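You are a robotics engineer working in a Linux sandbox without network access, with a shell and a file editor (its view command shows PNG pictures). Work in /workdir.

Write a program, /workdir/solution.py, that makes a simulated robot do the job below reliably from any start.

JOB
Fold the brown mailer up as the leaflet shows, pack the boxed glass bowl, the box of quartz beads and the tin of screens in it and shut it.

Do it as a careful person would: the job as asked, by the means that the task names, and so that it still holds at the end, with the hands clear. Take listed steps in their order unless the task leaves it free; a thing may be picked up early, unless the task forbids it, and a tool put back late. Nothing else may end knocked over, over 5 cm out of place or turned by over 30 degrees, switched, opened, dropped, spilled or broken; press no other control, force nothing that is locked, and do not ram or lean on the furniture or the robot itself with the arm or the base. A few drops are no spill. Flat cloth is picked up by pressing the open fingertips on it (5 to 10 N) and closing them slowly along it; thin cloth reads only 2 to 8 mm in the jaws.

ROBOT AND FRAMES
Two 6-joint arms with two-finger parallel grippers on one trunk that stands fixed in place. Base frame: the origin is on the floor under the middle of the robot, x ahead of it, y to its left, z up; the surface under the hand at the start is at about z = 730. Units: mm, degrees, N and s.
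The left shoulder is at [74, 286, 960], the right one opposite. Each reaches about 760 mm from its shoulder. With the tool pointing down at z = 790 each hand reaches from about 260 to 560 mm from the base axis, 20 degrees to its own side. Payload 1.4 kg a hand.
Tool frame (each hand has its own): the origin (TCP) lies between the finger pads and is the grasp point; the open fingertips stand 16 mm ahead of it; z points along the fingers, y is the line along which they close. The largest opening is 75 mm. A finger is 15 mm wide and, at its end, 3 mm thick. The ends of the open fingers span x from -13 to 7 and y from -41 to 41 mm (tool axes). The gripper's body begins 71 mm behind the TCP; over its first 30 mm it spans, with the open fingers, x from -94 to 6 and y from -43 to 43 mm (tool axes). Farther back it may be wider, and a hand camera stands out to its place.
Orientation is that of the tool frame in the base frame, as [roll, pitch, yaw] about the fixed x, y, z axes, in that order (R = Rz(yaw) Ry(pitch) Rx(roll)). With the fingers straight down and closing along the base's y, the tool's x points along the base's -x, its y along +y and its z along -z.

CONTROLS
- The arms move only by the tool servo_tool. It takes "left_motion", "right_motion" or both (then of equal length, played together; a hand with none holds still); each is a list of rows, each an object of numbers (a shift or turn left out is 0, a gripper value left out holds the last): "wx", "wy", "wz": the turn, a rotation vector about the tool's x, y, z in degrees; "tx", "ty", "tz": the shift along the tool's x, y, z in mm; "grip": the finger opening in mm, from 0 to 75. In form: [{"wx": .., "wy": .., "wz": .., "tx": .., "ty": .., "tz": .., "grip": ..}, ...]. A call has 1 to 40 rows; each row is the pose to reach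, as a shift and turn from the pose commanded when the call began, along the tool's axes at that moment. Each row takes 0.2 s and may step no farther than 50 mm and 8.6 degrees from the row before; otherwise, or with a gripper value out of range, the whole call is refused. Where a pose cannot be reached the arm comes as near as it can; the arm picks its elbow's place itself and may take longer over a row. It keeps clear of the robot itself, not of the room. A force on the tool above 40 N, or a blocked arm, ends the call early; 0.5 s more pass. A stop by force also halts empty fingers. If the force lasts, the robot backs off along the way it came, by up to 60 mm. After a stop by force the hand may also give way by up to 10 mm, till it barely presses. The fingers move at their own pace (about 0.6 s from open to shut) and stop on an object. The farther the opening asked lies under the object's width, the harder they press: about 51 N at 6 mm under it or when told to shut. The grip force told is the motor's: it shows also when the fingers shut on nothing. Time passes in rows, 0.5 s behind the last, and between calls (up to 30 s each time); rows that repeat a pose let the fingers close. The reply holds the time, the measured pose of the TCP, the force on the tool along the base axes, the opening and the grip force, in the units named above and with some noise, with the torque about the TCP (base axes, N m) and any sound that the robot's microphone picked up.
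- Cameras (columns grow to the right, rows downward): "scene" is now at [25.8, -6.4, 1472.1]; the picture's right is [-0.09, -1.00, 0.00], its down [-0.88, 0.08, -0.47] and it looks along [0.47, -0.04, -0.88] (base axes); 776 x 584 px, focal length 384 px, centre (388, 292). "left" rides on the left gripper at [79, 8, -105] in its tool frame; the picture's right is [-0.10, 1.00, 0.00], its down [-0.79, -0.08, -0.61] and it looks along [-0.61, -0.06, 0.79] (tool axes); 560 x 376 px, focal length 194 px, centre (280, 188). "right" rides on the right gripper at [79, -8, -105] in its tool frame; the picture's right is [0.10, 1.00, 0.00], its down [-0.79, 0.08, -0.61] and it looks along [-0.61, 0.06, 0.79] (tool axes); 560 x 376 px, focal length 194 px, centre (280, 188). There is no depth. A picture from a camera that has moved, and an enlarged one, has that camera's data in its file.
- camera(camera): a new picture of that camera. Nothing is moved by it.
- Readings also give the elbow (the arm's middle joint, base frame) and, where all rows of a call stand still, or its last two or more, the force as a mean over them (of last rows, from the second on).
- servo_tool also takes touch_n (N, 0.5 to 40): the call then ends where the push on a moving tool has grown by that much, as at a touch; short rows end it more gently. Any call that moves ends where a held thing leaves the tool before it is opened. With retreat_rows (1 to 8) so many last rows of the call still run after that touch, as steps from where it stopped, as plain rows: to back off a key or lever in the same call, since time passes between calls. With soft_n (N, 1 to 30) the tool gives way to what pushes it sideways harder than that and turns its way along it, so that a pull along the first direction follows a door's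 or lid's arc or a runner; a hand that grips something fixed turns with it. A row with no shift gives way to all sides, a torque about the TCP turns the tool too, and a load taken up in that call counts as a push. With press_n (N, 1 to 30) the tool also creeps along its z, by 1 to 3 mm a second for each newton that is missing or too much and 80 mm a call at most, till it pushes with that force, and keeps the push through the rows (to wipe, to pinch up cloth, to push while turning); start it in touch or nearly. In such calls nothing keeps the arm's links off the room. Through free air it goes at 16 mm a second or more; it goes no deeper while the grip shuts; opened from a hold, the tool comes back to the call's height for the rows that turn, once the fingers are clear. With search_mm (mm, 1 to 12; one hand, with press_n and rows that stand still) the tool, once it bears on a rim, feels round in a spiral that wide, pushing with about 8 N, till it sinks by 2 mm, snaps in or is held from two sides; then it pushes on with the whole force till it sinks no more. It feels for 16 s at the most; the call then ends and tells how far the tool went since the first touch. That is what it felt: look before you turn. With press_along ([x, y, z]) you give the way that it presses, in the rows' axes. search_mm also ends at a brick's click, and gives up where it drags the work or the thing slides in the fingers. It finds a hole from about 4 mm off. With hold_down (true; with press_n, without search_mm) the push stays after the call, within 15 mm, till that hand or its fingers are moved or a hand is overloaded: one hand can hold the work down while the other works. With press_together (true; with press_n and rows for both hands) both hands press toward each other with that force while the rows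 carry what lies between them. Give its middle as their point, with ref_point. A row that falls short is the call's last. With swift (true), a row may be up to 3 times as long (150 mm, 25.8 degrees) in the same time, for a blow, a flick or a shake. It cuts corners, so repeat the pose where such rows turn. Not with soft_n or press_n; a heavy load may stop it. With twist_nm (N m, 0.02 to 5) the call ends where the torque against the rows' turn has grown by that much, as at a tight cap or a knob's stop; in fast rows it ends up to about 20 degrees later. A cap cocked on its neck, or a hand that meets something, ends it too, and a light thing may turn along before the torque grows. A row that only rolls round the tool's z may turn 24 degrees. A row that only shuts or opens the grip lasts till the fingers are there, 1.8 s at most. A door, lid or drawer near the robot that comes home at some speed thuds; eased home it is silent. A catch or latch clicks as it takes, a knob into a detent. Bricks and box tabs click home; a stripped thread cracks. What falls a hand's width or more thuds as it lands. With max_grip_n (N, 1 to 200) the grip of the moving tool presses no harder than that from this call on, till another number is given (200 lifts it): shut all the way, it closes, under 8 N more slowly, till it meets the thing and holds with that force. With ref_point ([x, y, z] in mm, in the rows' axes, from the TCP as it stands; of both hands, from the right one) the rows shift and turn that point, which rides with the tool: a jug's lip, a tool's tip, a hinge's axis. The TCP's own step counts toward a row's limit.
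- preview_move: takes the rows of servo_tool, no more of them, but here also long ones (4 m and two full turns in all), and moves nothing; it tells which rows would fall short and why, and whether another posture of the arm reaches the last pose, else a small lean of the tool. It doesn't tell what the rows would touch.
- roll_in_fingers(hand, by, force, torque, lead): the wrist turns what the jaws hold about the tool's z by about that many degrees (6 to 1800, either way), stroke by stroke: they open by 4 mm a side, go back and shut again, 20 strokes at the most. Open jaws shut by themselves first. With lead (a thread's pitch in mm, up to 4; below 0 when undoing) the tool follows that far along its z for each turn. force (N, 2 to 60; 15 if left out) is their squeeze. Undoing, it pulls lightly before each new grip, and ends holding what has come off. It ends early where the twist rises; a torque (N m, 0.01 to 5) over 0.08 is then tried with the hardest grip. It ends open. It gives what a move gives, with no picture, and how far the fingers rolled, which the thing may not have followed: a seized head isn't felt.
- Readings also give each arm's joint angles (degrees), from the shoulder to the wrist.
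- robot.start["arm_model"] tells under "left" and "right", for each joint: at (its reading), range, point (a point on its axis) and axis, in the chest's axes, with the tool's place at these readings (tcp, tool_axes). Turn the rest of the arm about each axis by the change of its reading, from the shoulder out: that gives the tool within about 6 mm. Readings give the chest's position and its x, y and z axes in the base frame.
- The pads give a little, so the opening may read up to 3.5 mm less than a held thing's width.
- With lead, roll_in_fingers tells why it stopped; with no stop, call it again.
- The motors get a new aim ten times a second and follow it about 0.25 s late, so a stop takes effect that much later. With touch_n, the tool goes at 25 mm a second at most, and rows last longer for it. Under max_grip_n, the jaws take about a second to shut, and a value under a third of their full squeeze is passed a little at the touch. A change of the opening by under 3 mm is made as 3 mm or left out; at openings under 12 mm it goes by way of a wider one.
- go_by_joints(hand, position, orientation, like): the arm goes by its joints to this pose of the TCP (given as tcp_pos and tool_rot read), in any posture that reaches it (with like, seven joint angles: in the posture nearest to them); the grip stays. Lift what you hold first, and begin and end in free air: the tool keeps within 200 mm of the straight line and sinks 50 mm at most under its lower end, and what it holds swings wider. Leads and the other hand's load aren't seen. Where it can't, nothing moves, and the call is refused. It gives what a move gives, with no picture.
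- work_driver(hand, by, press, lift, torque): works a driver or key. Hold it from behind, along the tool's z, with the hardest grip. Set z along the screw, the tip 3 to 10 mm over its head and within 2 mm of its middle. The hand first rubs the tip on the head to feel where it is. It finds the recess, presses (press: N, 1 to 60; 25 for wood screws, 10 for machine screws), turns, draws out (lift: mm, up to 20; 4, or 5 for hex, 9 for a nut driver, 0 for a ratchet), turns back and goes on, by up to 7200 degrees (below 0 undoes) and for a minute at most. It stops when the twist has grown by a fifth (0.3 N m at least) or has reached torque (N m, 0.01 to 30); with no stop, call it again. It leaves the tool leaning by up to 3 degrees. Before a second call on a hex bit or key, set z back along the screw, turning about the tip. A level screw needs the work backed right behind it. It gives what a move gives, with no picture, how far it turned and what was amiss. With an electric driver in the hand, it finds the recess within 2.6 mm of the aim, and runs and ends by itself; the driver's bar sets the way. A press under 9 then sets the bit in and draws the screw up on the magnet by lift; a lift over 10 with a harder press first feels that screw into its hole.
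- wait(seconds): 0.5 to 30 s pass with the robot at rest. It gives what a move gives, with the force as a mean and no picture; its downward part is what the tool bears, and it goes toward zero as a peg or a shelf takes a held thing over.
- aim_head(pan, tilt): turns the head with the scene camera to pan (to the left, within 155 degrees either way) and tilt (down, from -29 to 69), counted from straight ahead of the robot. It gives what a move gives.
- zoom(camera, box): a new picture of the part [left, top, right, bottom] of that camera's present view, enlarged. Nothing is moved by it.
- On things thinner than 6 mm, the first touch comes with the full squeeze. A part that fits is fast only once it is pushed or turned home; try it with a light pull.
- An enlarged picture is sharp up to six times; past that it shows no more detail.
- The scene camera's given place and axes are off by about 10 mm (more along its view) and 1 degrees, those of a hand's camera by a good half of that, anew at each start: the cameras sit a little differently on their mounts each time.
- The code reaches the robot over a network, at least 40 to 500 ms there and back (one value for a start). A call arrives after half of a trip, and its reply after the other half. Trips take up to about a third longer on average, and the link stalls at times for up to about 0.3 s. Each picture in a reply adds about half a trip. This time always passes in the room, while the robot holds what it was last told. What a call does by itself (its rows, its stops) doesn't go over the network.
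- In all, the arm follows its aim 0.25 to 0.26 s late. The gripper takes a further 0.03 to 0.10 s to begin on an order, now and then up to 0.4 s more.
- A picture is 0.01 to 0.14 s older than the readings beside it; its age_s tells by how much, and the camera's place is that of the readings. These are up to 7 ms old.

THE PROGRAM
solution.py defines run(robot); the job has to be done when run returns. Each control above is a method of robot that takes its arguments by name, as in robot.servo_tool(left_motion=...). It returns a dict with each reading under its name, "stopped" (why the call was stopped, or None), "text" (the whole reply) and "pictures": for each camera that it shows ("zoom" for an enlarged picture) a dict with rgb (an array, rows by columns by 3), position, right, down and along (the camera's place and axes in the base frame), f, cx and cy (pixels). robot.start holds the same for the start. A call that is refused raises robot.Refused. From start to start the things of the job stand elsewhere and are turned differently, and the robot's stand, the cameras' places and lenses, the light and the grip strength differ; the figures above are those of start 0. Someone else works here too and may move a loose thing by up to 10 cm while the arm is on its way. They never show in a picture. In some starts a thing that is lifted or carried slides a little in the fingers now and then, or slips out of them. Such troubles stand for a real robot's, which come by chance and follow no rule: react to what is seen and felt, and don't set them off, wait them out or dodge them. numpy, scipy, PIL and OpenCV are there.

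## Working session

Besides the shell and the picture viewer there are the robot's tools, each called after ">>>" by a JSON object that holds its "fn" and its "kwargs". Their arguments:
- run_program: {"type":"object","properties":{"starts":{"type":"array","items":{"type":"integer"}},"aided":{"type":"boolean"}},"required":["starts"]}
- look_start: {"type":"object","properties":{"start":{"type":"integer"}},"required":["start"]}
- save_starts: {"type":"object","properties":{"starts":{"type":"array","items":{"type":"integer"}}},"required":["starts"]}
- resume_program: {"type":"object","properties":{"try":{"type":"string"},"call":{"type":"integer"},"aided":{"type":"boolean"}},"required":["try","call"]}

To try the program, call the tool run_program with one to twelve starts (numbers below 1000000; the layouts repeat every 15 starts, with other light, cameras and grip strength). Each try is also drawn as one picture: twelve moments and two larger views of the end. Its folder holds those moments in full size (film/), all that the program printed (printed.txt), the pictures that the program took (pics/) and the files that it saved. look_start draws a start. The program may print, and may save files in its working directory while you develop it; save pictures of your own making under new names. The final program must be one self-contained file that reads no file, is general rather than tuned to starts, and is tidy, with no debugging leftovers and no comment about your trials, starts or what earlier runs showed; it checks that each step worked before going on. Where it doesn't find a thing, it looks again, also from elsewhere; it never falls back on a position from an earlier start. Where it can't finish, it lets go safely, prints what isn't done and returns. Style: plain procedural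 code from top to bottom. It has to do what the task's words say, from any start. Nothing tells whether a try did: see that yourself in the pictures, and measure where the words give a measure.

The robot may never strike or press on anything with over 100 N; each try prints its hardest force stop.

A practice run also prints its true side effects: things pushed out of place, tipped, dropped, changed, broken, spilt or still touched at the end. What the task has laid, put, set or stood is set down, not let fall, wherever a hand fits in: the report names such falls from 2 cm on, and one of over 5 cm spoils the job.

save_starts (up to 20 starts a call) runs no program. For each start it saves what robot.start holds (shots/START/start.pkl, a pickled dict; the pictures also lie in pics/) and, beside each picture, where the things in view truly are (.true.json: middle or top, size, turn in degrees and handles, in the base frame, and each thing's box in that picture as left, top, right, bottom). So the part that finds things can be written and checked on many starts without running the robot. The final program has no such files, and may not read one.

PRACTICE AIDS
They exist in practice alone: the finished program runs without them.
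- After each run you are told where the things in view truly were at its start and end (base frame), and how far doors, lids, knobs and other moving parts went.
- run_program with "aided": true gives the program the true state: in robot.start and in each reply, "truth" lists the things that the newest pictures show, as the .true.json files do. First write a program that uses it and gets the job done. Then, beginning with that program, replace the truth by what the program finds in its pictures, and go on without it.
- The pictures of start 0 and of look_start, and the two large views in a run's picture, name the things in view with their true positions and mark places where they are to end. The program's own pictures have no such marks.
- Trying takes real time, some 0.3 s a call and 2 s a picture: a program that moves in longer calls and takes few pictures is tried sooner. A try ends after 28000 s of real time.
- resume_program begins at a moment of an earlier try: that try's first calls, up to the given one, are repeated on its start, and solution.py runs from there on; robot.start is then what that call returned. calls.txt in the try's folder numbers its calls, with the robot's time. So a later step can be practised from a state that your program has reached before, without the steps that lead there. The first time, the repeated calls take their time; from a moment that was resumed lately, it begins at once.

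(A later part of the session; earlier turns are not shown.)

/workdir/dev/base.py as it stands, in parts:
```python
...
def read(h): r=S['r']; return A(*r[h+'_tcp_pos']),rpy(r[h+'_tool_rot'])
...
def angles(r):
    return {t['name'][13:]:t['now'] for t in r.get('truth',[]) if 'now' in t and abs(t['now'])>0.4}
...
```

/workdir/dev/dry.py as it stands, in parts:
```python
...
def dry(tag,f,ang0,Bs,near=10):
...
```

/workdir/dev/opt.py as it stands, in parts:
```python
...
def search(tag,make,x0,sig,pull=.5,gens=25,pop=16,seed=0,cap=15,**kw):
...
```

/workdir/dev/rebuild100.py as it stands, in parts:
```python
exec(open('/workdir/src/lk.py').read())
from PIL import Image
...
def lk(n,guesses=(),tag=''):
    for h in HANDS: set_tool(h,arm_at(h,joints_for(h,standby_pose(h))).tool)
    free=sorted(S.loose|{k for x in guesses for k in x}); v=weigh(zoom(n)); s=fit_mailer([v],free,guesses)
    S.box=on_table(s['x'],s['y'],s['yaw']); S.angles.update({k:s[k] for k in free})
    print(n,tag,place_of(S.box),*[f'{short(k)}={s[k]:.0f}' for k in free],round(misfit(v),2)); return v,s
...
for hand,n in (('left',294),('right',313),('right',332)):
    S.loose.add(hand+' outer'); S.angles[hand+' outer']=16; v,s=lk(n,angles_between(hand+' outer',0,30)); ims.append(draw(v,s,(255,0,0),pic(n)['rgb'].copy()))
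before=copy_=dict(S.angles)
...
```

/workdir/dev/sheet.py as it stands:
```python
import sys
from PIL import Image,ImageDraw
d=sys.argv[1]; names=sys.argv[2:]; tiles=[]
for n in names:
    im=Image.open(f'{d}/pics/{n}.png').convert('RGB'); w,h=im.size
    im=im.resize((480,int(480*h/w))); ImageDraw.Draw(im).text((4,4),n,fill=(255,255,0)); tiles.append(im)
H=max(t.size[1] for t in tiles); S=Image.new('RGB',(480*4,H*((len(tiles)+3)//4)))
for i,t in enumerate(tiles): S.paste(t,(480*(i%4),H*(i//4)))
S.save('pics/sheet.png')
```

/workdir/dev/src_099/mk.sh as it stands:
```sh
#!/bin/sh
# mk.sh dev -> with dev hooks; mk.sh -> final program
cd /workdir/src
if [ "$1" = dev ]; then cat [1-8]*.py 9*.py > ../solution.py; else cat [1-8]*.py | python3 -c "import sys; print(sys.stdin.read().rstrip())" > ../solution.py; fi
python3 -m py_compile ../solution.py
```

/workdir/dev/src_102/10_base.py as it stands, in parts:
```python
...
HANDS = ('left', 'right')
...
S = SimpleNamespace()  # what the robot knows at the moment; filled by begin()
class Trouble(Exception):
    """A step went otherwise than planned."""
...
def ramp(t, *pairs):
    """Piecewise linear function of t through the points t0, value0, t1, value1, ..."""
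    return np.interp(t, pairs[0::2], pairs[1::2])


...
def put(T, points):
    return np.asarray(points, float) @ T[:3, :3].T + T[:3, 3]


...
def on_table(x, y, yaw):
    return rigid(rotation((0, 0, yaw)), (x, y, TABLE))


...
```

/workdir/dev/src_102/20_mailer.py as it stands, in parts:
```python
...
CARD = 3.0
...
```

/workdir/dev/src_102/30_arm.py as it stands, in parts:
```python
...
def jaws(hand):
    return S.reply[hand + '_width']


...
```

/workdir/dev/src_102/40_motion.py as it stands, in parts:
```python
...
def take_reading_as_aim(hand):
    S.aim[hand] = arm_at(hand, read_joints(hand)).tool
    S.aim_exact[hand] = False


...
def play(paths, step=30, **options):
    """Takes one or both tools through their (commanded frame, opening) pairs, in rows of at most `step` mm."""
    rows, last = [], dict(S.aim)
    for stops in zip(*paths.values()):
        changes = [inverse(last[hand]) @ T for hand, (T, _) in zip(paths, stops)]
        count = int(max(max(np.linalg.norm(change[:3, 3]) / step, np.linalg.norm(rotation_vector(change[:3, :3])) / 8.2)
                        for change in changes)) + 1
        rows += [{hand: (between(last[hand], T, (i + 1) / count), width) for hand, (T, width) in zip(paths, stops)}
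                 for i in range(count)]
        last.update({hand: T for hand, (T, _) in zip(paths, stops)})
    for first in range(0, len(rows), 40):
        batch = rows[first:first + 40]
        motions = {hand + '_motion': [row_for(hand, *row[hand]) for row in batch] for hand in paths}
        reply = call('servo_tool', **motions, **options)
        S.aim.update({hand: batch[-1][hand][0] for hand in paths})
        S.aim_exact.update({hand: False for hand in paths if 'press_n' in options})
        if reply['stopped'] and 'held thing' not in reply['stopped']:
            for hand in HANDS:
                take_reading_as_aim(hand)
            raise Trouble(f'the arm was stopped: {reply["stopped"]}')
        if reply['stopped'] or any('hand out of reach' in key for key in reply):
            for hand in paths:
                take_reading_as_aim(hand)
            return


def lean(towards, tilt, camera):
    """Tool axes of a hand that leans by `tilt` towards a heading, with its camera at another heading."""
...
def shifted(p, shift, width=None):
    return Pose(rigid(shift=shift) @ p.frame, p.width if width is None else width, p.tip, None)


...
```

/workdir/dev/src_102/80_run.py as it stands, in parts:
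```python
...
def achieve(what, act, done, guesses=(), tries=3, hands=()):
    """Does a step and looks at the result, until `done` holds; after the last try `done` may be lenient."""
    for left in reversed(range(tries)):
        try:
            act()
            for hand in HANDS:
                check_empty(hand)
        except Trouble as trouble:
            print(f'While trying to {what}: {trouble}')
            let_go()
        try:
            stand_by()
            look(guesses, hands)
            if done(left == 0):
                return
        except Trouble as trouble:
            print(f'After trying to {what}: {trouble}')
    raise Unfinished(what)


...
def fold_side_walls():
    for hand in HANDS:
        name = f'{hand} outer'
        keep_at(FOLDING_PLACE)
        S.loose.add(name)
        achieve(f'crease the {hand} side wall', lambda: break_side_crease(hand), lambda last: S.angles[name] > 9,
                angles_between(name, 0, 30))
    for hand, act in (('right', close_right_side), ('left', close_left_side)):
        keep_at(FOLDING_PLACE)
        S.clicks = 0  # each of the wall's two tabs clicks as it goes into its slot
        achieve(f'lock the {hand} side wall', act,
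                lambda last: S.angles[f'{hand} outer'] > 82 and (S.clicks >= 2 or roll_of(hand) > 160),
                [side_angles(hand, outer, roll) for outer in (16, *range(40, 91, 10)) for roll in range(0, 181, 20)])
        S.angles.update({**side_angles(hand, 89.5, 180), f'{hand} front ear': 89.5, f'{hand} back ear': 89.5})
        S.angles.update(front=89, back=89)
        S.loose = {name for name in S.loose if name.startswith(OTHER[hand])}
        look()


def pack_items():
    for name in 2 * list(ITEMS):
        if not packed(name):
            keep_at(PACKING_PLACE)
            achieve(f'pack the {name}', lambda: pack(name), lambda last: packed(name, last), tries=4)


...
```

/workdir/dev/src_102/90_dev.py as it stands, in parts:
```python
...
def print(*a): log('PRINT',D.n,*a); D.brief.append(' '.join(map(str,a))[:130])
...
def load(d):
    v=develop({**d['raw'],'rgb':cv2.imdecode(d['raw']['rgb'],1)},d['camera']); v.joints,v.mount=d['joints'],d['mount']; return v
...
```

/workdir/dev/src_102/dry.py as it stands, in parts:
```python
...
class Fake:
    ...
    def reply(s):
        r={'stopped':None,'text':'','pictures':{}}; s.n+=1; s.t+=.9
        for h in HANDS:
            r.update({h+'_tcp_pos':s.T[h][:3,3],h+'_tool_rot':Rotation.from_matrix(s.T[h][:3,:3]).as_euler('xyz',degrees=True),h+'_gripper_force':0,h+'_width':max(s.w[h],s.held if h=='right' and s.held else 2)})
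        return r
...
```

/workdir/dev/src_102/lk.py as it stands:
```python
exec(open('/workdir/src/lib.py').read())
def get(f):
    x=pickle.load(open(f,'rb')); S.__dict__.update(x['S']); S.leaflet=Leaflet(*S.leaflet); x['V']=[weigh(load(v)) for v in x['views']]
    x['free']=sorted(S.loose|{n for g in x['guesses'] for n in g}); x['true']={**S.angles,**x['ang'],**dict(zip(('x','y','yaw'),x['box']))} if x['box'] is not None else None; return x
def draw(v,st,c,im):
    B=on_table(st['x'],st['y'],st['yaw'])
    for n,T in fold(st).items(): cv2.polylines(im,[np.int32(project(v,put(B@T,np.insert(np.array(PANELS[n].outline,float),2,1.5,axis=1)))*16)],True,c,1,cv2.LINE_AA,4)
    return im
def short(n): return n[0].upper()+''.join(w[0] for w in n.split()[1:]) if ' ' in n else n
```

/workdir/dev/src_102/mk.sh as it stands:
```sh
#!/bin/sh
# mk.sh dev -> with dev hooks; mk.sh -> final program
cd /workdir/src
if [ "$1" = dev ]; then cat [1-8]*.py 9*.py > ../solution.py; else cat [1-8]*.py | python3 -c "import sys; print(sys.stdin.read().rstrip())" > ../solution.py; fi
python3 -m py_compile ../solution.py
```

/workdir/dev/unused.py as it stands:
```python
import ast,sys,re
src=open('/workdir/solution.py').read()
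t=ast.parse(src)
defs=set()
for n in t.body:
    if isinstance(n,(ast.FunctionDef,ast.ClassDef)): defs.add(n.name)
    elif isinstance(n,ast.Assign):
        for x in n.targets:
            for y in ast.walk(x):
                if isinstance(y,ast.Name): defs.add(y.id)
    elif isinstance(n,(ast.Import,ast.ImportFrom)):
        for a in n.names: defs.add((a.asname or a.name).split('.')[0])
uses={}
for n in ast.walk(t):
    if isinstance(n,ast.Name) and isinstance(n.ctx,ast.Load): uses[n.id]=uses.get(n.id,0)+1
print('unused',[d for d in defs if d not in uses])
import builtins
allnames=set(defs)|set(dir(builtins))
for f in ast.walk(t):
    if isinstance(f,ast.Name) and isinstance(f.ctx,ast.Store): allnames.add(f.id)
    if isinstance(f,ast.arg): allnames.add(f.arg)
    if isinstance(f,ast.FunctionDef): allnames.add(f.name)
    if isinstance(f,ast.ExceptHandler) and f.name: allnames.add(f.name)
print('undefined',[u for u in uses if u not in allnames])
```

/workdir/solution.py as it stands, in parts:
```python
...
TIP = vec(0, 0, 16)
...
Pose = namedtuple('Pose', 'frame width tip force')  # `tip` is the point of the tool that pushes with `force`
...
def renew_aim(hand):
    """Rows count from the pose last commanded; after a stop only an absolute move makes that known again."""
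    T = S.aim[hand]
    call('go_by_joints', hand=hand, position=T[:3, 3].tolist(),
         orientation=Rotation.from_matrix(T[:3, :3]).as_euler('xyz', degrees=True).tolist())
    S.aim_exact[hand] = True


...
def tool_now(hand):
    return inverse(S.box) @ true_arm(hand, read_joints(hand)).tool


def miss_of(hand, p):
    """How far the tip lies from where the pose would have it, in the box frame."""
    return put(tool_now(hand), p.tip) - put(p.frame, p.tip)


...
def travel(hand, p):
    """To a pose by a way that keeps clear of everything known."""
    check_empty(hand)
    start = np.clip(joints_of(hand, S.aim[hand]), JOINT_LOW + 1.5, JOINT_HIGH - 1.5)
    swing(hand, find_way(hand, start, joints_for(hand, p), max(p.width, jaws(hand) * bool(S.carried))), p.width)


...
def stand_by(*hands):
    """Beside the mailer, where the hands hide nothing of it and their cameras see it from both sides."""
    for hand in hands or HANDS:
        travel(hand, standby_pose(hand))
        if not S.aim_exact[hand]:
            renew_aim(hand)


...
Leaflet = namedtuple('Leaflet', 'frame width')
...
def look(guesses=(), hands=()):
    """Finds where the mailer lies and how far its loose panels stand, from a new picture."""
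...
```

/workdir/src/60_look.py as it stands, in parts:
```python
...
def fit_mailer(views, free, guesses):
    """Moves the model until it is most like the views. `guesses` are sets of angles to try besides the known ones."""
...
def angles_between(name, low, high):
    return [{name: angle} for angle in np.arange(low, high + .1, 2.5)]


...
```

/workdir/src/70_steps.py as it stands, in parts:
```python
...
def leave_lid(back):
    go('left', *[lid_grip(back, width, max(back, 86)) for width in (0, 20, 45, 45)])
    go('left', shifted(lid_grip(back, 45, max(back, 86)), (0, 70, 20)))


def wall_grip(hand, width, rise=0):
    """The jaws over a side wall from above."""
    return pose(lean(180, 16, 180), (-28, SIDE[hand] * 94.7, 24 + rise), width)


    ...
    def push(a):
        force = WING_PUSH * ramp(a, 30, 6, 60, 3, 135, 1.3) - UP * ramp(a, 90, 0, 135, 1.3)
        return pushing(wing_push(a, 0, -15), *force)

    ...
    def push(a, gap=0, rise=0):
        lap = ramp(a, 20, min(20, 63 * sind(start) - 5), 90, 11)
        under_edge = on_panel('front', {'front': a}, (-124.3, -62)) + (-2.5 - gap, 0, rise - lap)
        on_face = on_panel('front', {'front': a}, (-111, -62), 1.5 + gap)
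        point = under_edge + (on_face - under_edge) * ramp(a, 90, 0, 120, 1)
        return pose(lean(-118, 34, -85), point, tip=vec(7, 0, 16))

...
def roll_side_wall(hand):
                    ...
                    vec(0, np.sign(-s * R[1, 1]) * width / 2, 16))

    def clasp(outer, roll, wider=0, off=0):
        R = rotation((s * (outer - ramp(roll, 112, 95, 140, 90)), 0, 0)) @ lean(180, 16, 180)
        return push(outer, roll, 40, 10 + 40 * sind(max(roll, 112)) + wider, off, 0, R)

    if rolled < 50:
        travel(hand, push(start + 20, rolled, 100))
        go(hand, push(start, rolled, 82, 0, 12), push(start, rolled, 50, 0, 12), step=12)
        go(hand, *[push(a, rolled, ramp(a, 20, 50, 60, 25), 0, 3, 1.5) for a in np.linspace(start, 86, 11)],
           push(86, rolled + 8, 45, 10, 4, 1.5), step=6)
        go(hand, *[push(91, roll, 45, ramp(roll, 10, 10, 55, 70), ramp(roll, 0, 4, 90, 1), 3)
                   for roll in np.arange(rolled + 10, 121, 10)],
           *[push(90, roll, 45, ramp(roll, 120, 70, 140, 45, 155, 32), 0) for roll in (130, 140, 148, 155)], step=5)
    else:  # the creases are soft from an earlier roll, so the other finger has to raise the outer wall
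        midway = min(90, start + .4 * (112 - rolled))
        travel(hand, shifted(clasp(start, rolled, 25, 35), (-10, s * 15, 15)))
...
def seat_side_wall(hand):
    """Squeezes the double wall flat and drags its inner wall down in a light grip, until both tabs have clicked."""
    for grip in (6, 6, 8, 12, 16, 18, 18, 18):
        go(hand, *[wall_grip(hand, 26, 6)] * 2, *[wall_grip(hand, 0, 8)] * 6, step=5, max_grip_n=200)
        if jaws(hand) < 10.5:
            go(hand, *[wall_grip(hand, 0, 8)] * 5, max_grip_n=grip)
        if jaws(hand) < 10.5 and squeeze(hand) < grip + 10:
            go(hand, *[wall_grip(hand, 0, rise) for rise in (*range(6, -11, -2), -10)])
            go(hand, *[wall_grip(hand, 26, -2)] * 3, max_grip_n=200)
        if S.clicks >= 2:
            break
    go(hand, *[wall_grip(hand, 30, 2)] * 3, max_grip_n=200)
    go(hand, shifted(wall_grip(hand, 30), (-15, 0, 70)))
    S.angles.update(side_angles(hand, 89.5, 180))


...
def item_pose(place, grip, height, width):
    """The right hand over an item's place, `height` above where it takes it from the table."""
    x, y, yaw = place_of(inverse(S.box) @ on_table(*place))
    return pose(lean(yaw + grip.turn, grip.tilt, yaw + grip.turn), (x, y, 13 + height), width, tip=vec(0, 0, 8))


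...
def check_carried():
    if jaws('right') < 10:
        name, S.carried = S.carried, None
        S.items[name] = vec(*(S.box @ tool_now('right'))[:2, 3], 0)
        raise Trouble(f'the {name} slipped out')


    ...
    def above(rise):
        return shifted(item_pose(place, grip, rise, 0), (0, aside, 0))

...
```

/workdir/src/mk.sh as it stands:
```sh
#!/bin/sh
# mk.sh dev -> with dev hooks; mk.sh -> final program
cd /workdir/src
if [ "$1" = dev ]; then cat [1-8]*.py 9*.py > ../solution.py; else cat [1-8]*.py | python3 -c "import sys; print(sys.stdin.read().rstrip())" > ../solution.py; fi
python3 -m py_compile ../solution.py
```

```bash
cd /workdir; cp -r src dev/src_104
python3 - <<'EOF'
import re
def sub(f,a,b):
    s=open(f).read(); assert s.count(a)==1,(f,a); open(f,'w').write(s.replace(a,b))
sub('src/40_motion.py',"""        if reply['stopped'] and 'held thing' not in reply['stopped']:
            for hand in HANDS:
                take_reading_as_aim(hand)
            raise Trouble(f'the arm was stopped: {reply["stopped"]}')
        if reply['stopped'] or any('hand out of reach' in key for key in reply):
            for hand in paths:
                take_reading_as_aim(hand)
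            return
""","""        if reply['stopped'] or any('hand out of reach' in key for key in reply):
            for hand in HANDS if reply['stopped'] else paths:  # any stop also resets a hand that stood still
                take_reading_as_aim(hand)
            if reply['stopped'] and 'held thing' not in reply['stopped']:
                raise Trouble(f'the arm was stopped: {reply["stopped"]}')
            return
""")
sub('src/70_steps.py',"""    def clasp(outer, roll, wider=0, off=0):
""","""    def over_table(along):
        p = push(start, rolled, along, 0, 12)
        return shifted(p, (0, 0, 11 - put(p.frame, p.tip)[2]))

    def clasp(outer, roll, wider=0, off=0):
""")
sub('src/70_steps.py',"""push(start, rolled, 82, 0, 12), push(start, rolled, 50, 0, 12), step=12)""","""push(start, rolled, 82, 0, 12), over_table(82), over_table(47), step=12)""")
sub('src/70_steps.py',"""step=5, max_grip_n=200)
        if jaws(hand) < 10.5:
""","""step=5, max_grip_n=200)
        if jaws(hand) < 2 * CARD:
            raise Trouble(f'the {hand} hand missed the double wall')
        if jaws(hand) < 10.5:
""")
sub('src/80_run.py',"""                angles_between(name, 0, 30))
""","""                angles_between(name, 0, 30) + angles_between('front', 60, 92))
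""")
EOF
diff -r dev/src_104 src
sed -i "s/angles_between(hand+' outer',0,30)); ims/angles_between(hand+' outer',0,30)+angles_between('front',60,92)); ims/; s/^pickle.dump(keep.*//" dev/rebuild100.py; python3 dev/rebuild100.py | tail -6
cat > dev/lk_crease.py <<'EOF'
exec(open('/workdir/src/lk.py').read())
cv2.setNumThreads(1)
for f in sorted(glob.glob('/workdir/runs/09[09]_*/look*.pkl')):
    y=pickle.load(open(f,'rb'))
    if not (y['what'] or '').endswith('side wall') or not y['what'].startswith('crease') or not y['guesses']: continue
    x=get(f); T=x['true']; out=[]
    for g in (list(x['guesses']),list(x['guesses'])+angles_between('front',60,92)):
        st=fit_mailer(x['V'],x['free'],g); out.append(' '.join(f'{st[k]-T[k]:+.0f}' for k in ('x','y','front',list(g[0])[0])))
    print(f[14:-4].replace('start',''),f"{T['front']:.0f}",*out,sep=' | ',flush=True)
EOF
time python3 dev/lk_crease.py | awk -F'|' '{split($3,a," ");split($4,b," "); n++; ea+=(a[3]<0?-a[3]:a[3]); eb+=(b[3]<0?-b[3]:b[3]); if(a[3]>3||a[3]<-3||b[3]>3||b[3]<-3||b[4]>3||b[4]<-3)print} END{print n,ea/n,eb/n}'; python3 dev/sheet.py runs/103_start94 073_zoom 077_right 095_zoom 096_zoom; cat runs/103_start94/printed.txt; sed -n 52,80p runs/103_start94/calls.txt | tr '\n' ';'
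```

```text
diff -r dev/src_104/40_motion.py src/40_motion.py
62,65d61
<         if reply['stopped'] and 'held thing' not in reply['stopped']:
<             for hand in HANDS:
<                 take_reading_as_aim(hand)
<             raise Trouble(f'the arm was stopped: {reply["stopped"]}')
67c63
<             for hand in paths:
---
>             for hand in HANDS if reply['stopped'] else paths:  # any stop also resets a hand that stood still
68a65,66
>             if reply['stopped'] and 'held thing' not in reply['stopped']:
>                 raise Trouble(f'the arm was stopped: {reply["stopped"]}')
diff -r dev/src_104/70_steps.py src/70_steps.py
381a382,385
>     def over_table(along):
>         p = push(start, rolled, along, 0, 12)
>         return shifted(p, (0, 0, 11 - put(p.frame, p.tip)[2]))
> 
388c392
<         go(hand, push(start, rolled, 82, 0, 12), push(start, rolled, 50, 0, 12), step=12)
---
>         go(hand, push(start, rolled, 82, 0, 12), over_table(82), over_table(47), step=12)
408a413,414
>         if jaws(hand) < 2 * CARD:
>             raise Trouble(f'the {hand} hand missed the double wall')
diff -r dev/src_104/80_run.py src/80_run.py
107c107
<                 angles_between(name, 0, 30))
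---
>                 angles_between(name, 0, 30) + angles_between('front', 60, 92))
276  [409.  118.    4.5] back=69 front=78 Lbe=81 Lfe=88 Rbe=80 Rfe=91 0.0
294  [405.5 122.    4.7] back=68 front=88 Lbe=81 Lfe=88 Lo=15 Rbe=80 Rfe=90 0.0
313  [397.5 122.    6.5] back=67 front=70 Lbe=80 Lfe=88 Lo=10 Rbe=80 Rfe=90 Ro=-1 0.0
332  [392.  119.5   6.1] back=67 front=87 Lbe=80 Lfe=88 Lo=13 Rbe=80 Rfe=90 Ro=15 0.0
341  [403.  116.5   0. ] back=75 front=88 Lbe=80 Lfe=88 Lo=14 Rbe=80 Rfe=90 Ro=17 0.01
tip now [ -11.1 -214.9   31. ] world [391.9 -98.4 761. ]
48 0.4375 0.520833
While trying to set the box of quartz beads aside: the arm was stopped: stopped in row 1 (right hand): the force on the tool passed its limit at 45 N (the readings are from after the stop); the commanded pose is now the measured one
The mailer is folded, packed and shut.
52 101.0 s servo_tool;53 101.2 s zoom;54 107.5 s servo_tool;55 107.6 s zoom;56 107.9 s zoom;57 108.1 s zoom;58 113.0 s servo_tool;59 114.1 s wait;60 114.2 s camera;61 116.3 s servo_tool;62 117.2 s servo_tool;63 119.8 s servo_tool;64 121.0 s servo_tool;65 124.6 s servo_tool;66 125.9 s servo_tool;67 127.4 s servo_tool;68 129.8 s servo_tool;69 130.8 s servo_tool;70 133.3 s servo_tool;71 134.8 s servo_tool;72 135.6 s go_by_joints;73 140.4 s servo_tool;74 141.3 s go_by_joints;75 141.4 s zoom;76 142.0 s zoom;77 142.2 s zoom;78 145.4 s servo_tool;79 151.6 s servo_tool;80 151.7 s zoom;
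real	2m34.447s
user	2m33.858s
sys	0m0.252s
```

View /workdir/pics/sheet.png

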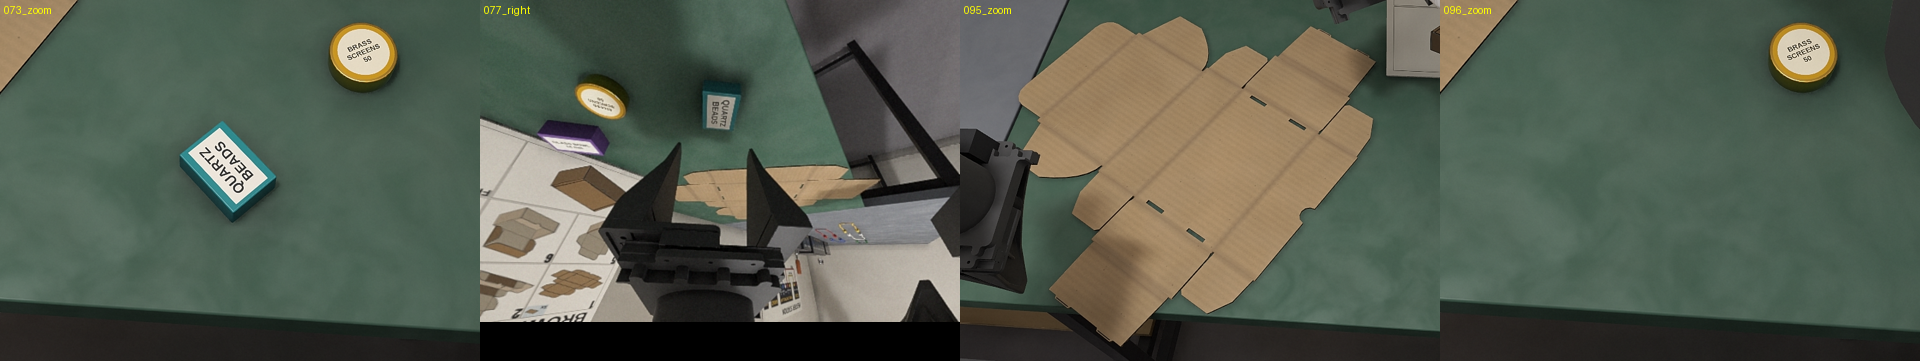

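```bash
cd /workdir; sed -n 486,600p src/70_steps.py; python3 dev/sheet.py runs/103_start94 097_zoom; ls runs/103_start94/pics | grep png | sed -n 20,34p | tr '\n' ' '; ls runs/103_start94/film
```

```text
def best_grip(name):
    item, tree = ITEMS[name], obstacle_tree(name)
    turns = range(0, 360, 30 if item.length == item.width else 90)
    grips = [Grip(turn, tilt, item.length if turn % 180 else item.width) for turn in turns for tilt in (22, 30, 40, 50)]
    return max(grips, key=lambda grip: (min(room_at_item(S.items[name], grip, tree), 9) - grip.tilt / 4
                                        - 9 * (grip.size > item.width)))


def in_mailer(name):
    corners = put(inverse(S.box) @ on_table(*S.items[name]), np.insert(item_outline(name), 2, 0, axis=1))
    return (np.abs(corners[:, :2]) < (63, 91)).all()


def apart(name, a, b):
    """How far an item's ends lie apart between two of its places."""
    item = ITEMS[name]
    return np.linalg.norm((a - b)[:2]) + abs(sind(a[2] - b[2])) * (item.length - item.width) * 3


def hover_over(name):
    """Brings the right hand over an item and has a last look from there, in case the item has been moved."""
    place, confirmed = find_item(name), False
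    for _ in range(4):
        grip = best_grip(name)
        travel('right', item_pose(place, grip, 80 if in_mailer(name) else 55, opening_for(grip)))
        seen = item_in(hand_view('right'), name, place)
        if seen is not None and apart(name, seen, place) < (26 if confirmed else 13):
            return vec(*(.7 * seen + .3 * place)[:2], place[2]), grip
        if confirmed:
            return place, grip
        stand_by('right')
        before, place = place, find_item(name)
        confirmed = apart(name, before, place) < 4
    raise Trouble(f'the {name} is not where it was seen')


def pick_up(name):
    place, grip = hover_over(name)
    low = CARD * in_mailer(name)
    rim = item_pose(place, grip, low + ITEMS[name].height - 13, opening_for(grip))
    go('right', shifted(rim, (0, 0, 14)), rim, rim, step=12)
    if miss_of('right', rim)[2] > 4.5:
        raise Trouble(f'the fingers came down on the {name}')
    go('right', item_pose(place, grip, low, opening_for(grip)), step=6)
    go('right', *[item_pose(place, grip, low, 0)] * 2, max_grip_n=25)
    if jaws('right') < 10:
        raise Trouble(f'the right hand missed the {name}')
    S.carried = name
    go('right', item_pose(place, grip, 85 if low else 28, 0), step=12)
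    return grip


def check_carried():
    if jaws('right') < 10:
        name, S.carried = S.carried, None
        S.items[name] = vec(*(S.box @ tool_now('right'))[:2, 3], 0)
        raise Trouble(f'the {name} slipped out')


def put_down(place, grip, floor, height, aside=0):
    """Carries the held item at `height`, lowers it so far aside from a place, and sets it down there on a floor."""
    def above(rise):
        return shifted(item_pose(place, grip, rise, 0), (0, aside, 0))

    check_carried()
    travel('right', above(height))
    check_carried()
    go('right', above(floor + 12), above(floor + 9), item_pose(place, grip, floor + 1, 0), step=9)
    go('right', item_pose(place, grip, floor - 1, 0))
    check_carried()
    width = min(75, jaws('right') + 9)
    go('right', *[item_pose(place, grip, floor, width)] * 3, max_grip_n=200)
    S.items[S.carried], S.carried = place, None
    go('right', item_pose(place, grip, floor + 26, width), item_pose(place, grip, max(height, 55), width), step=14)


def in_the_way(place):
    """Whether an item there would meet the mailer or the right hand during the folding."""
    return place[1] > FOLDING_PLACE[1] - 355


def set_aside(name, grip):
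    """Sets the held item down to the right, turned so that it can be taken by its long sides."""
    tree, towards = obstacle_tree(name), 255 if grip.size > ITEMS[name].width else 180
    spots = [vec(x, y, towards - grip.turn) for x in range(260, 561, 15) for y in range(-500, -150, 10)]
    spots = [spot for spot in spots if not in_the_way(spot + (0, 12, 0)) and depth_in(S.table, [spot])[0] > 42
             and leaflet_gap([(*spot[:2], TABLE)])[0] > 55]
    if not spots:
        put_down(S.items[name], grip, 0, 28)
        raise Trouble(f'there is no room to set the {name} aside')

    def cost(spot):
        nearest = min([np.linalg.norm((spot - place)[:2]) for other, place in S.items.items() if other != name] + [110])
        return np.linalg.norm((spot - S.items[name])[:2]) / 4 + abs(spot[0] - 390) / 4 - 3 * nearest

    spots = sorted(spots, key=cost)[:40]
    put_down(max(spots, key=lambda spot: min(room_at_item(spot, grip, tree), 5)), grip, 0, 28)


def pack(name):
    """The tin goes in the middle and the boxes to its sides, with their length from front to back."""
    grip = pick_up(name)
    if grip.size > ITEMS[name].width:
        set_aside(name, grip)
        stand_by('right')
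        grip = pick_up(name)
    berth = ITEMS[name].berth
    place = place_of(S.box @ rigid(rotation((0, 0, 180 - grip.turn)), (-5, berth, 0)))
    put_down(place, grip, CARD, 88, 4 * np.sign(berth))  # the inner fingertip has to pass the tin's rim


def packed(name, lenient=True):
    """Whether an item lies in the mailer, and unless lenient so that it leaves room for the others."""
    y = put(inverse(S.box), (*find_item(name)[:2], TABLE))[1]
    return in_mailer(name) and (lenient or abs(y - ITEMS[name].berth) < (15 if ITEMS[name].berth else 7))
065_right.png 068_zoom.png 071_zoom.png 072_zoom.png 073_zoom.png 077_right.png 095_zoom.png 096_zoom.png 097_zoom.png 101_zoom.png 102_zoom.png 103_zoom.png 107_right.png 121_zoom.png 123_zoom.png 00_0s.png
01_37s.png
02_75s.png
03_130s.png
04_199s.png
05_306s.png
06_428s.png
07_601s.png
08_788s.png
09_976s.png
10_1142s.png
11_1304s.png
```

View /workdir/runs/103_start94/film/03_130s.png

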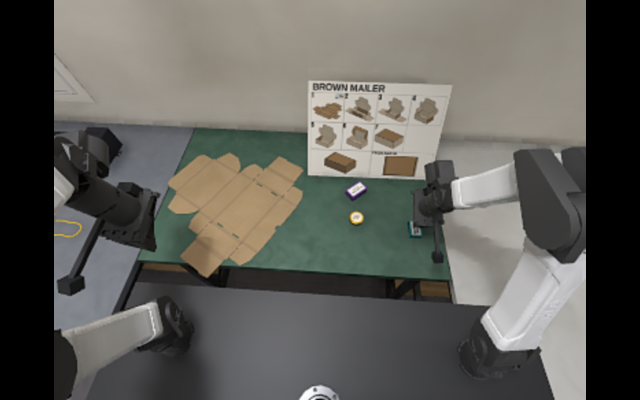

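```bash
cd /workdir; grep -h "put_down" runs/099_start*/log.txt runs/090_start*/log.txt | cut -c1-110 | awk '{print}' | grep -E " 1[0-9]\] e| [0-9]\] e" | grep -E "F \[.* (1[2-9]|[2-4][0-9])\]" | head -40
```

```text
91 put_down:1703 r [-115 -487   12] e [0 0 2] F [-3  0 13] w49.3/26  
67 put_down:1667 r [ 233 -471   12] e [ 0 -1  3] F [-4  0 13] w42.6  
```

```bash
cd /workdir; python3 - <<'EOF'
def sub(f,a,b):
    s=open(f).read(); assert s.count(a)==1,(f,a); open(f,'w').write(s.replace(a,b))
sub('src/70_steps.py',"""    def above(rise):
        return shifted(item_pose(place, grip, rise, 0), (0, aside, 0))

    check_carried()
    travel('right', above(height))
    check_carried()
    go('right', above(floor + 12), above(floor + 9), item_pose(place, grip, floor + 1, 0), step=9)
    go('right', item_pose(place, grip, floor - 1, 0))
    check_carried()
    width = min(75, jaws('right') + 9)
    go('right', *[item_pose(place, grip, floor, width)] * 3, max_grip_n=200)
""","""    def above(rise, width=0):
        return shifted(item_pose(place, grip, floor + rise, width), (0, ramp(rise, 1, 0, 9, aside), 0))

    check_carried()
    travel('right', above(height - floor))
    check_carried()
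    go('right', above(12), above(9), step=9)
    for rise in (5, 2, -1):
        go('right', above(rise))
        if S.reply['right_ft_force'][2] > 13:  # the item stands
            break
    check_carried()
    width = min(75, jaws('right') + 9)
    go('right', *[above(rise + 1, width)] * 3, max_grip_n=200)
""")
sub('src/80_run.py',"""            if done(left == 0):
                return
""","""            if done(left == 0):
                return
            for hand in HANDS:
                renew_aim(hand)
""")
EOF
sed -n 60,66p src/10_base.py; grep -h "put_down" runs/099_start*/log.txt runs/090_start*/log.txt | grep -oE "put_down:[0-9]+ .*F \[[^]]*\]" | sed -E 's/(put_down:[0-9]+).*F \[ *(-?[0-9]+) +(-?[0-9]+) +(-?[0-9]+)\]/\1 \4/' | sort -k1,1 -k2,2n | awk '{a[$1]=a[$1]" "$2} END{for(k in a) print k":"a[k]}' | sort | cut -c1-200
cat src/[1-8]*.py > solution.py; cat >> solution.py <<'EOF'
import pickle
np.set_printoptions(precision=1,suppress=True,linewidth=200)
_go=go
def go(hand,*poses,**k):
    _go(hand,*poses,**k); p=poses[-1]; t={t['name'][13:]:t.get('now') for t in S.reply.get('truth',[])}
    if len(poses)>2: print(hand[0],put(p.frame,p.tip).round(),miss_of(hand,p).round(),np.round(S.reply[hand+'_ft_force']),jaws(hand),[t.get(hand+k) for k in(' outer wall',' wall top',' inner wall')])
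def run(robot):
    S.__dict__.update(pickle.load(open('/workdir/dev/S100.pkl','rb'))); S.leaflet=Leaflet(*S.leaflet); S.robot,S.reply=robot,robot.start; S.overview=SimpleNamespace(**S.overview)
    S.box=on_table(395,126.5,-3); S.angles.update(front=88,back=90)
    for h in HANDS: take_reading_as_aim(h)
    p=Pose(tool_now('right'),0,TIP,None); go('right',shifted(p,(0,-50,40))); leave_lid(90); S.angles['back']=78; stand_by(); look()
    real=roll_side_wall; n=[0]
    def once(hand):
        n[0]+=1
        if n[0]>1: real(hand)
        else: go(hand,wall_grip(hand,26,80))
    globals()['roll_side_wall']=once
    _a=achieve
    def a2(what,*a,**k):
        if not what.startswith('crease'): _a(what,*a,**k); print('done',what,S.clicks,S.reply['clock'])
    globals()['achieve']=a2
    fold_side_walls()
    pack_items()
EOF
```

```text
def ramp(t, *pairs):
    """Piecewise linear function of t through the points t0, value0, t1, value1, ..."""
    return np.interp(t, pairs[0::2], pairs[1::2])


put_down:1666: 0 0 1 1 1 1 1 1 1 1 1 1 1 1 1 1 1 2 2 2 2 2 2 2 2 2 2 2 2 2 2 2 2 2 2 2 2 2 2 2 2 2 2 2 2 2 2 2 2 3 3 3 3 3 3 3 5 6 8
put_down:1667: 0 1 1 1 1 1 1 1 1 1 1 2 2 2 2 2 2 2 2 2 2 2 2 2 3 3 3 3 3 3 3 3 3 3 3 3 4 4 4 4 4 4 4 4 4 5 5 5 5 5 6 6 6 6 7 9 11 11 13
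put_down:1670: -2 -1 -1 -1 -1 0 0 0 0 0 0 0 0 0 0 0 0 0 0 0 0 1 1 1 1 1 1 1 1 1 1 1 1 1 1 1 1 1 1 1 1 1 2 2 2 2 2 2 2 2 2 2 2 2 2 2 2 2 3
put_down:1672: -4 -4 -4 -4 -4 -4 -3 -3 -3 -3 -3 -3 -3 -3 -3 -3 -3 -3 -3 -3 -3 -3 -3 -3 -3 -3 -3 -3 -2 -2 -2 -2 -2 -2 -2 -2 -2 -2 -2 -2 -2 -2 -2 -2 -2 -2 -2 -2 -2 -2 -2 -1 -1 -1 -1 -1 -1 0 0
put_down:1702: 1 1 1 1 1 1 1 1 1 1 1 1 1 1 1 1 1 2 2 2 2 2 2 2 2 2 2 2 2 2 2 2 2 2 2 2 2 2 2 2 2 2 2 2 2 2 2 2 2 2 3 3 3 3 3 3 3 3 5 5 5 6 10
put_down:1703: 1 1 1 1 1 1 1 1 1 1 1 2 2 2 2 2 2 2 2 2 2 2 2 2 3 3 3 3 3 3 4 4 4 4 4 4 4 4 4 5 5 5 5 5 5 5 6 6 6 6 6 7 7 7 7 7 7 8 8 8 10 10 13
put_down:1706: -2 -2 -2 -1 -1 -1 0 0 0 0 0 0 0 0 0 0 1 1 1 1 1 1 1 1 1 1 1 1 1 1 1 1 1 1 1 1 1 1 1 1 2 2 2 2 2 2 2 2 2 2 2 2 2 2 2 2 2 2 2 2 2 3 3
put_down:1708: -4 -4 -4 -4 -4 -3 -3 -3 -3 -3 -3 -3 -3 -3 -3 -3 -3 -3 -3 -3 -3 -3 -3 -3 -3 -3 -3 -2 -2 -2 -2 -2 -2 -2 -2 -2 -2 -2 -2 -2 -2 -2 -2 -2 -2 -2 -2 -2 -2 -2 -2 -2 -2 -2 -2 -2 -2 -2 -1 -1 -1 -1
```

>>> {"fn": "resume_program", "kwargs": {"try": "103_start100", "call": 303, "aided": true}}

```text
start 100: the program ran to its end; ended at 1156 s after 164 calls; force stops 0; side effects: none; picture: runs/108_start100/film.png
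truly, at the start (base frame, mm): brown mailer middle [417.0, 142.0, 731.0], turned -74.0 degrees; boxed glass bowl middle [483.0, -265.0, 742.0], turned 2.0 degrees; brown mailer inside top [421.0, 143.0, 733.0], turned -74.0 degrees; box of quartz beads middle [467.0, -162.0, 739.0], turned -78.0 degrees; tin of screens middle [392.0, -131.0, 739.0], turned 7.0 degrees; brown mailer front wall middle [328.0, 117.0, 731.0], turned to 0.0 degrees (shut 90.0, open 0.0); brown mailer left front ear middle [296.0, 235.0, 731.0], turned to -0.0 degrees (shut 90.0, open 0.0); brown mailer right front ear middle [362.0, 0.0, 731.0], turned to -0.0 degrees (shut 90.0, open 0.0); brown mailer left outer wall middle [382.0, 267.0, 731.0], turned to 0.0 degrees (shut 90.0, open 0.0); brown mailer right outer wall middle [452.0, 17.0, 731.0], turned to 0.0 degrees (shut 90.0, open 0.0); brown mailer left wall top middle [372.0, 301.0, 731.0], turned to 0.0 degrees (shut 90.0, open 0.0); brown mailer back wall middle [507.0, 168.0, 731.0], turned to -0.0 degrees (shut 90.0, open 0.0); brown mailer right wall top middle [462.0, -16.0, 731.0], turned to 0.0 degrees (shut 90.0, open 0.0); brown mailer left inner wall middle [363.0, 334.0, 731.0], turned to 0.0 degrees (shut 90.0, open 0.0); brown mailer left back ear middle [472.0, 285.0, 731.0], turned to 0.0 degrees (shut 90.0, open 0.0); brown mailer right inner wall middle [471.0, -49.0, 731.0], turned to 0.0 degrees (shut 90.0, open 0.0)
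truly, at the end (base frame, mm): brown mailer middle [415.0, 6.0, 731.0], turned -91.0 degrees; boxed glass bowl middle [409.0, -45.0, 745.0], turned -1.0 degrees; brown mailer inside top [419.0, 6.0, 733.0], turned -91.0 degrees; box of quartz beads middle [408.0, 56.0, 742.0], turned 179.0 degrees; tin of screens middle [407.0, 1.0, 742.0], turned -15.0 degrees; brown mailer right lid wing middle [476.0, -105.0, 855.0], turned to -0.1 degrees (shut 90.0, open 0.0); brown mailer left lid wing middle [479.0, 116.0, 855.0], turned to 0.4 degrees (shut 90.0, open 0.0); brown mailer left wall top middle [416.0, 101.0, 795.0], turned to 90.2 degrees (shut 90.0, open 0.0); brown mailer right wall top middle [413.0, -89.0, 795.0], turned to 86.8 degrees (shut 90.0, open 0.0); brown mailer left outer wall middle [416.0, 105.0, 763.0], turned to 89.6 degrees (shut 90.0, open 0.0); brown mailer left front ear middle [382.0, 102.0, 762.0], turned to 89.5 degrees (shut 90.0, open 0.0); brown mailer right outer wall middle [413.0, -92.0, 763.0], turned to 89.6 degrees (shut 90.0, open 0.0); brown mailer right front ear middle [379.0, -88.0, 762.0], turned to 89.5 degrees (shut 90.0, open 0.0); brown mailer left inner wall middle [416.0, 98.0, 763.0], turned to 89.1 degrees (shut 90.0, open 0.0); brown mailer right inner wall middle [414.0, -85.0, 764.0], turned to 92.6 degrees (shut 90.0, open 0.0); brown mailer right back ear middle [448.0, -89.0, 762.0], turned to 89.5 degrees (shut 90.0, open 0.0)
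truly, parts that move: brown mailer front wall turns from 90 (shut) to 0 (open) degrees: 0 at the start, 0 to 89.3 on the way, 89.3 at the end; brown mailer left front ear turns from 90 (shut) to 0 (open) degrees: -0 at the start, -0 to 89.6 on the way, 89.5 at the end; brown mailer right front ear turns from 90 (shut) to 0 (open) degrees: -0 at the start, -0 to 90.5 on the way, 89.5 at the end; brown mailer left outer wall turns from 90 (shut) to 0 (open) degrees: 0 at the start, 0 to 89.9 on the way, 89.6 at the end; brown mailer right outer wall turns from 90 (shut) to 0 (open) degrees: 0 at the start, 0 to 90.3 on the way, 89.6 at the end; brown mailer left wall top turns from 90 (shut) to 0 (open) degrees: 0 at the start, -0.7 to 98.9 on the way, 90.2 at the end; brown mailer back wall turns from 90 (shut) to 0 (open) degrees: -0 at the start, -0 to 90.3 on the way, 89.4 at the end; brown mailer right wall top turns from 90 (shut) to 0 (open) degrees: 0 at the start, -0.5 to 99 on the way, 86.8 at the end
 [13.4, 1.1, 0.2]
l [ 67.  84. 145.] [ 1. -0. -2.] [ 5.  0. -0.] 2.2 [13.6, None, None]
r [ -10. -215.   11.] [-1. -4. -1.] [-4. -5.  1.] 0.0 [13.4, -0.5, -0.4]
r [ -28. -103.  117.] [-2.  2. -1.] [ 0. -1. -3.] 9.9 [85.1, 4.6, 4.0]
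r [-28. -71.  26.] [3. 3. 4.] [2. 4. 2.] 30.0 [90.1, 99.0, 50.3]
r [-28. -95.  32.] [-1.  3.  1.] [ 2.  3. -0.] 8.5 [90.0, 68.8, 111.2]
r [-28. -95.  32.] [-1.  3.  1.] [-0. -0. -2.] 9.1 [90.0, 68.9, 111.1]
r [-28. -95.  14.] [1. 1. 5.] [-1. -1.  7.] 9.3 [89.7, 82.4, 98.0]
r [-28. -95.  22.] [-1. -1. -2.] [ 3.  4. -1.] 26.4 [89.6, 82.1, 97.2]
r [-28. -95.  26.] [-0. -0. -2.] [ 1.  0. -2.] 30.4 [89.6, 82.1, 97.2]
r [-15. -93.  66.] [-6. -1. -5.] [-2. -2. 24.] 0.0 [89.6, 87.8, 92.4]
l [ 62.  84. 145.] [1. 0. 1.] [-4. -2. -0.] 45.2 [None, None, None]
done lock the right side wall 2 922.0
l [ 64.  84. 145.] [1. 0. 1.] [5. 2. 1.] 2.2 [13.6, -0.2, -0.2]
l [ 64.  84. 145.] [-0.  0.  0.] [0. 1. 2.] 45.2 [13.6, -0.2, -0.2]
done move the mailer 2 949.1
r [-28. -95.  28.] [-0.  1.  1.] [0. 1. 4.] 8.7 [89.7, 87.8, 92.6]
l [-10. 215.  11.] [ 0.  5. -2.] [ 3.  7. -0.] 0.0 [13.7, -0.7, -0.6]
l [-28. 105. 117.] [-0. -2. -0.] [-0.  2. -3.] 9.9 [85.7, 4.5, 3.9]
l [-28.  71.  26.] [ 0. -1.  2.] [-0.  0.  4.] 31.8 [89.8, 98.9, 49.4]
l [-28.  95.  32.] [-0.  0. -1.] [ 3. -1. -3.] 8.6 [89.9, 72.3, 107.9]
l [-28.  95.  32.] [-0.  1. -1.] [ 2. -1. -3.] 9.2 [89.9, 72.6, 107.5]
l [-28.  95.  14.] [1. 0. 2.] [-0.  0.  7.] 9.3 [89.6, 83.8, 96.6]
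l [-28.  95.  22.] [-0. -0. -1.] [ 1.  0. -2.] 26.4 [89.6, 83.4, 95.9]
l [-28.  95.  26.] [-0.  0. -2.] [-1.  1. -3.] 30.4 [89.6, 83.4, 95.9]
r [-43. -95.  94.] [-1.  1. -2.] [ 3.  4. -2.] 29.7 [89.6, 86.8, 92.6]
l [-15.  93.  66.] [-9.  3. -4.] [-0. -1. 22.] 0.0 [89.6, 90.2, 89.1]
done lock the left side wall 2 1012.4
l [ 64.  84. 145.] [ 1.  0. -0.] [-0. -1.  1.] 2.2 [89.6, 90.2, 89.1]
l [ 64.  84. 145.] [1. 0. 0.] [-5.  0. -0.] 45.2 [89.6, 90.2, 89.1]
done move the mailer 2 1038.1
r [ -45. -273.   17.] [-0. -0.  1.] [0. 0. 2.] 70.2 [89.6, 86.8, 92.6]
r [-5.  0. 16.] [0. 1. 2.] [-4. -4.  2.] 51.8 [89.6, 86.8, 92.6]
done pack the tin of screens 2 1075.0
r [  71. -268.   24.] [-0. -0.  1.] [-0. -1.  2.] 64.1 [89.6, 86.8, 92.6]
r [ -5. -48.  16.] [-0. -1.  1.] [ 0. -0.  2.] 45.9 [89.6, 86.8, 92.6]
done pack the boxed glass bowl 2 1114.1
r [ -20. -378.   18.] [-1.  1.  0.] [1. 0. 3.] 62.3 [89.6, None, None]
r [-5. 48. 16.] [-0. -0.  0.] [-3. -3.  2.] 44.3 [None, None, 92.6]
done pack the box of quartz beads 2 1153.4
```

```bash
cd /workdir; head -12 runs/108_start100/printed.txt | cut -c1-170; sed -i 's/over_table(47)/over_table(50)/' src/70_steps.py; sh src/mk.sh; python3 dev/unused.py; awk 'length>120' solution.py | wc -l; (for n in 0 4; do timeout 400 python3 src/dry.py $n 2>&1 | tail -4 | cut -c1-200 & done; wait)
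```

```text
l [ 62.  84. 145.] [ -1.   5. -11.] [-5. -1.  0.] 45.3 [13.5, -0.2, -0.2]
l [ 67.  84. 145.] [ 2. -0. -1.] [7. 2. 0.] 2.2 [13.6, None, None]
r [-28. -95.  32.] [-1. -1.  1.] [-0.  2. -0.] 2.1 [13.4, 1.1, 0.2]
While trying to lock the right side wall: the right hand missed the double wall
l [ 54. 110. 187.] [ 0. -1. -1.] [ 1. -1. -3.] 26.2 [None, None, None]
r [-39. -95.  86.] [-0. -0. -2.] [ 2.  1. -2.] 26.1 [13.4, 1.1, 0.2]
l [ 67.  84. 145.] [ 1. -0. -2.] [ 5.  0. -0.] 2.2 [13.6, None, None]
r [ -10. -215.   11.] [-1. -4. -1.] [-4. -5.  1.] 0.0 [13.4, -0.5, -0.4]
r [ -28. -103.  117.] [-2.  2. -1.] [ 0. -1. -3.] 9.9 [85.1, 4.6, 4.0]
r [-28. -71.  26.] [3. 3. 4.] [2. 4. 2.] 30.0 [90.1, 99.0, 50.3]
r [-28. -95.  32.] [-1.  3.  1.] [ 2.  3. -0.] 8.5 [90.0, 68.8, 111.2]
r [-28. -95.  32.] [-1.  3.  1.] [-0. -0. -2.] 9.1 [90.0, 68.9, 111.1]
unused ['run']
undefined []
0
== layout 0
  File "/workdir/src/70_steps.py", line 556, in put_down     if S.reply['right_ft_force'][2] > 13:  # the item stands        ~~~~~~~^^^^^^^^^^^^^^^^^^ KeyError: 'right_ft_force' 
 110s 43 calls cpu 6 pick_up box:leaf=8; set_aside/put_down box:leaf=8
== layout 4
  File "/workdir/src/70_steps.py", line 556, in put_down     if S.reply['right_ft_force'][2] > 13:  # the item stands        ~~~~~~~^^^^^^^^^^^^^^^^^^ KeyError: 'right_ft_force' 
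 109s 42 calls cpu 7 pick_up box:leaf=7; set_aside/put_down box:leaf=7
```

```bash
cd /workdir; grep -n "_gripper_force" src/dry.py | cut -c1-260; python3 - <<'EOF'
import re
s=open('/workdir/src/dry.py').read()
m=re.search(r"(\w+)\+'_gripper_force':",s)
print(m and m.group(0))
if m:
    s=s.replace(m.group(0),f"{m.group(1)}+'_ft_force':[0,0,0],"+m.group(0),1); open('/workdir/src/dry.py','w').write(s)
EOF
(for n in 0 4; do timeout 200 python3 src/dry.py $n 2>&1 | tail -4 | cut -c1-400 & done; wait)
```

```text
13:            r.update({h+'_tcp_pos':s.T[h][:3,3],h+'_tool_rot':Rotation.from_matrix(s.T[h][:3,:3]).as_euler('xyz',degrees=True),h+'_gripper_force':0,h+'_width':max(s.w[h],s.held if h=='right' and s.held else 2)})
h+'_gripper_force':
While trying to lock the right side wall: the right hand missed the double wall
While trying to lock the right side wall: the right hand missed the double wall
Not done: could not lock the right side wall, nor do what follows it.
 820s 271 calls cpu 25 pick_up box:leaf=8; set_aside/put_down box:leaf=8; slide_blank box:leaf=8; fold_ears gap=2
While trying to lock the right side wall: the right hand missed the double wall
While trying to lock the right side wall: the right hand missed the double wall
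Not done: could not lock the right side wall, nor do what follows it.
 931s 313 calls cpu 36 pick_up box:leaf=7; set_aside/put_down box:leaf=7; slide_blank box:leaf=7; fold_ears gap=2
```

```bash
cd /workdir; sed -i "s/s.held if h=='right' and s.held else 2)/s.held if h=='right' and s.held else 8.5)/" src/dry.py; (for n in 0 4; do timeout 200 python3 src/dry.py $n 2>&1 | tail -3 | cut -c1-400 & done; wait); sh src/mk.sh; cp solution.py src/final_109.txt; diff src/final_104.txt solution.py | head -80
```

```text
  move the mailer: 26s cpu 1 [415.  10.   0.]
The mailer is folded, packed and shut.
 1248s 426 calls cpu 33 pick_up box:leaf=8; set_aside/put_down box:leaf=8; slide_blank box:leaf=8; fold_ears gap=2
  move the mailer: 26s cpu 1 [415.  10.   0.]
The mailer is folded, packed and shut.
 1359s 469 calls cpu 40 pick_up box:leaf=7; set_aside/put_down box:leaf=7; slide_blank box:leaf=7; fold_ears gap=2
417,420d416
<         if reply['stopped'] and 'held thing' not in reply['stopped']:
<             for hand in HANDS:
<                 take_reading_as_aim(hand)
<             raise Trouble(f'the arm was stopped: {reply["stopped"]}')
422c418
<             for hand in paths:
---
>             for hand in HANDS if reply['stopped'] else paths:  # any stop also resets a hand that stood still
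423a420,421
>             if reply['stopped'] and 'held thing' not in reply['stopped']:
>                 raise Trouble(f'the arm was stopped: {reply["stopped"]}')
1542a1541,1544
>     def over_table(along):
>         p = push(start, rolled, along, 0, 12)
>         return shifted(p, (0, 0, 11 - put(p.frame, p.tip)[2]))
> 
1549c1551
<         go(hand, push(start, rolled, 82, 0, 12), push(start, rolled, 50, 0, 12), step=12)
---
>         go(hand, push(start, rolled, 82, 0, 12), over_table(82), over_table(50), step=12)
1569a1572,1573
>         if jaws(hand) < 2 * CARD:
>             raise Trouble(f'the {hand} hand missed the double wall')
1702,1703c1706,1707
<     def above(rise):
<         return shifted(item_pose(place, grip, rise, 0), (0, aside, 0))
---
>     def above(rise, width=0):
>         return shifted(item_pose(place, grip, floor + rise, width), (0, ramp(rise, 1, 0, 9, aside), 0))
1706c1710
<     travel('right', above(height))
---
>     travel('right', above(height - floor))
1708,1709c1712,1716
<     go('right', above(floor + 12), above(floor + 9), item_pose(place, grip, floor + 1, 0), step=9)
<     go('right', item_pose(place, grip, floor - 1, 0))
---
>     go('right', above(12), above(9), step=9)
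>     for rise in (5, 2, -1):
>         go('right', above(rise))
>         if S.reply['right_ft_force'][2] > 13:  # the item stands
>             break
1712c1719
<     go('right', *[item_pose(place, grip, floor, width)] * 3, max_grip_n=200)
---
>     go('right', *[above(rise + 1, width)] * 3, max_grip_n=200)
1892a1900,1901
>             for hand in HANDS:
>                 renew_aim(hand)
1950c1959
<                 angles_between(name, 0, 30))
---
>                 angles_between(name, 0, 30) + angles_between('front', 60, 92))
```

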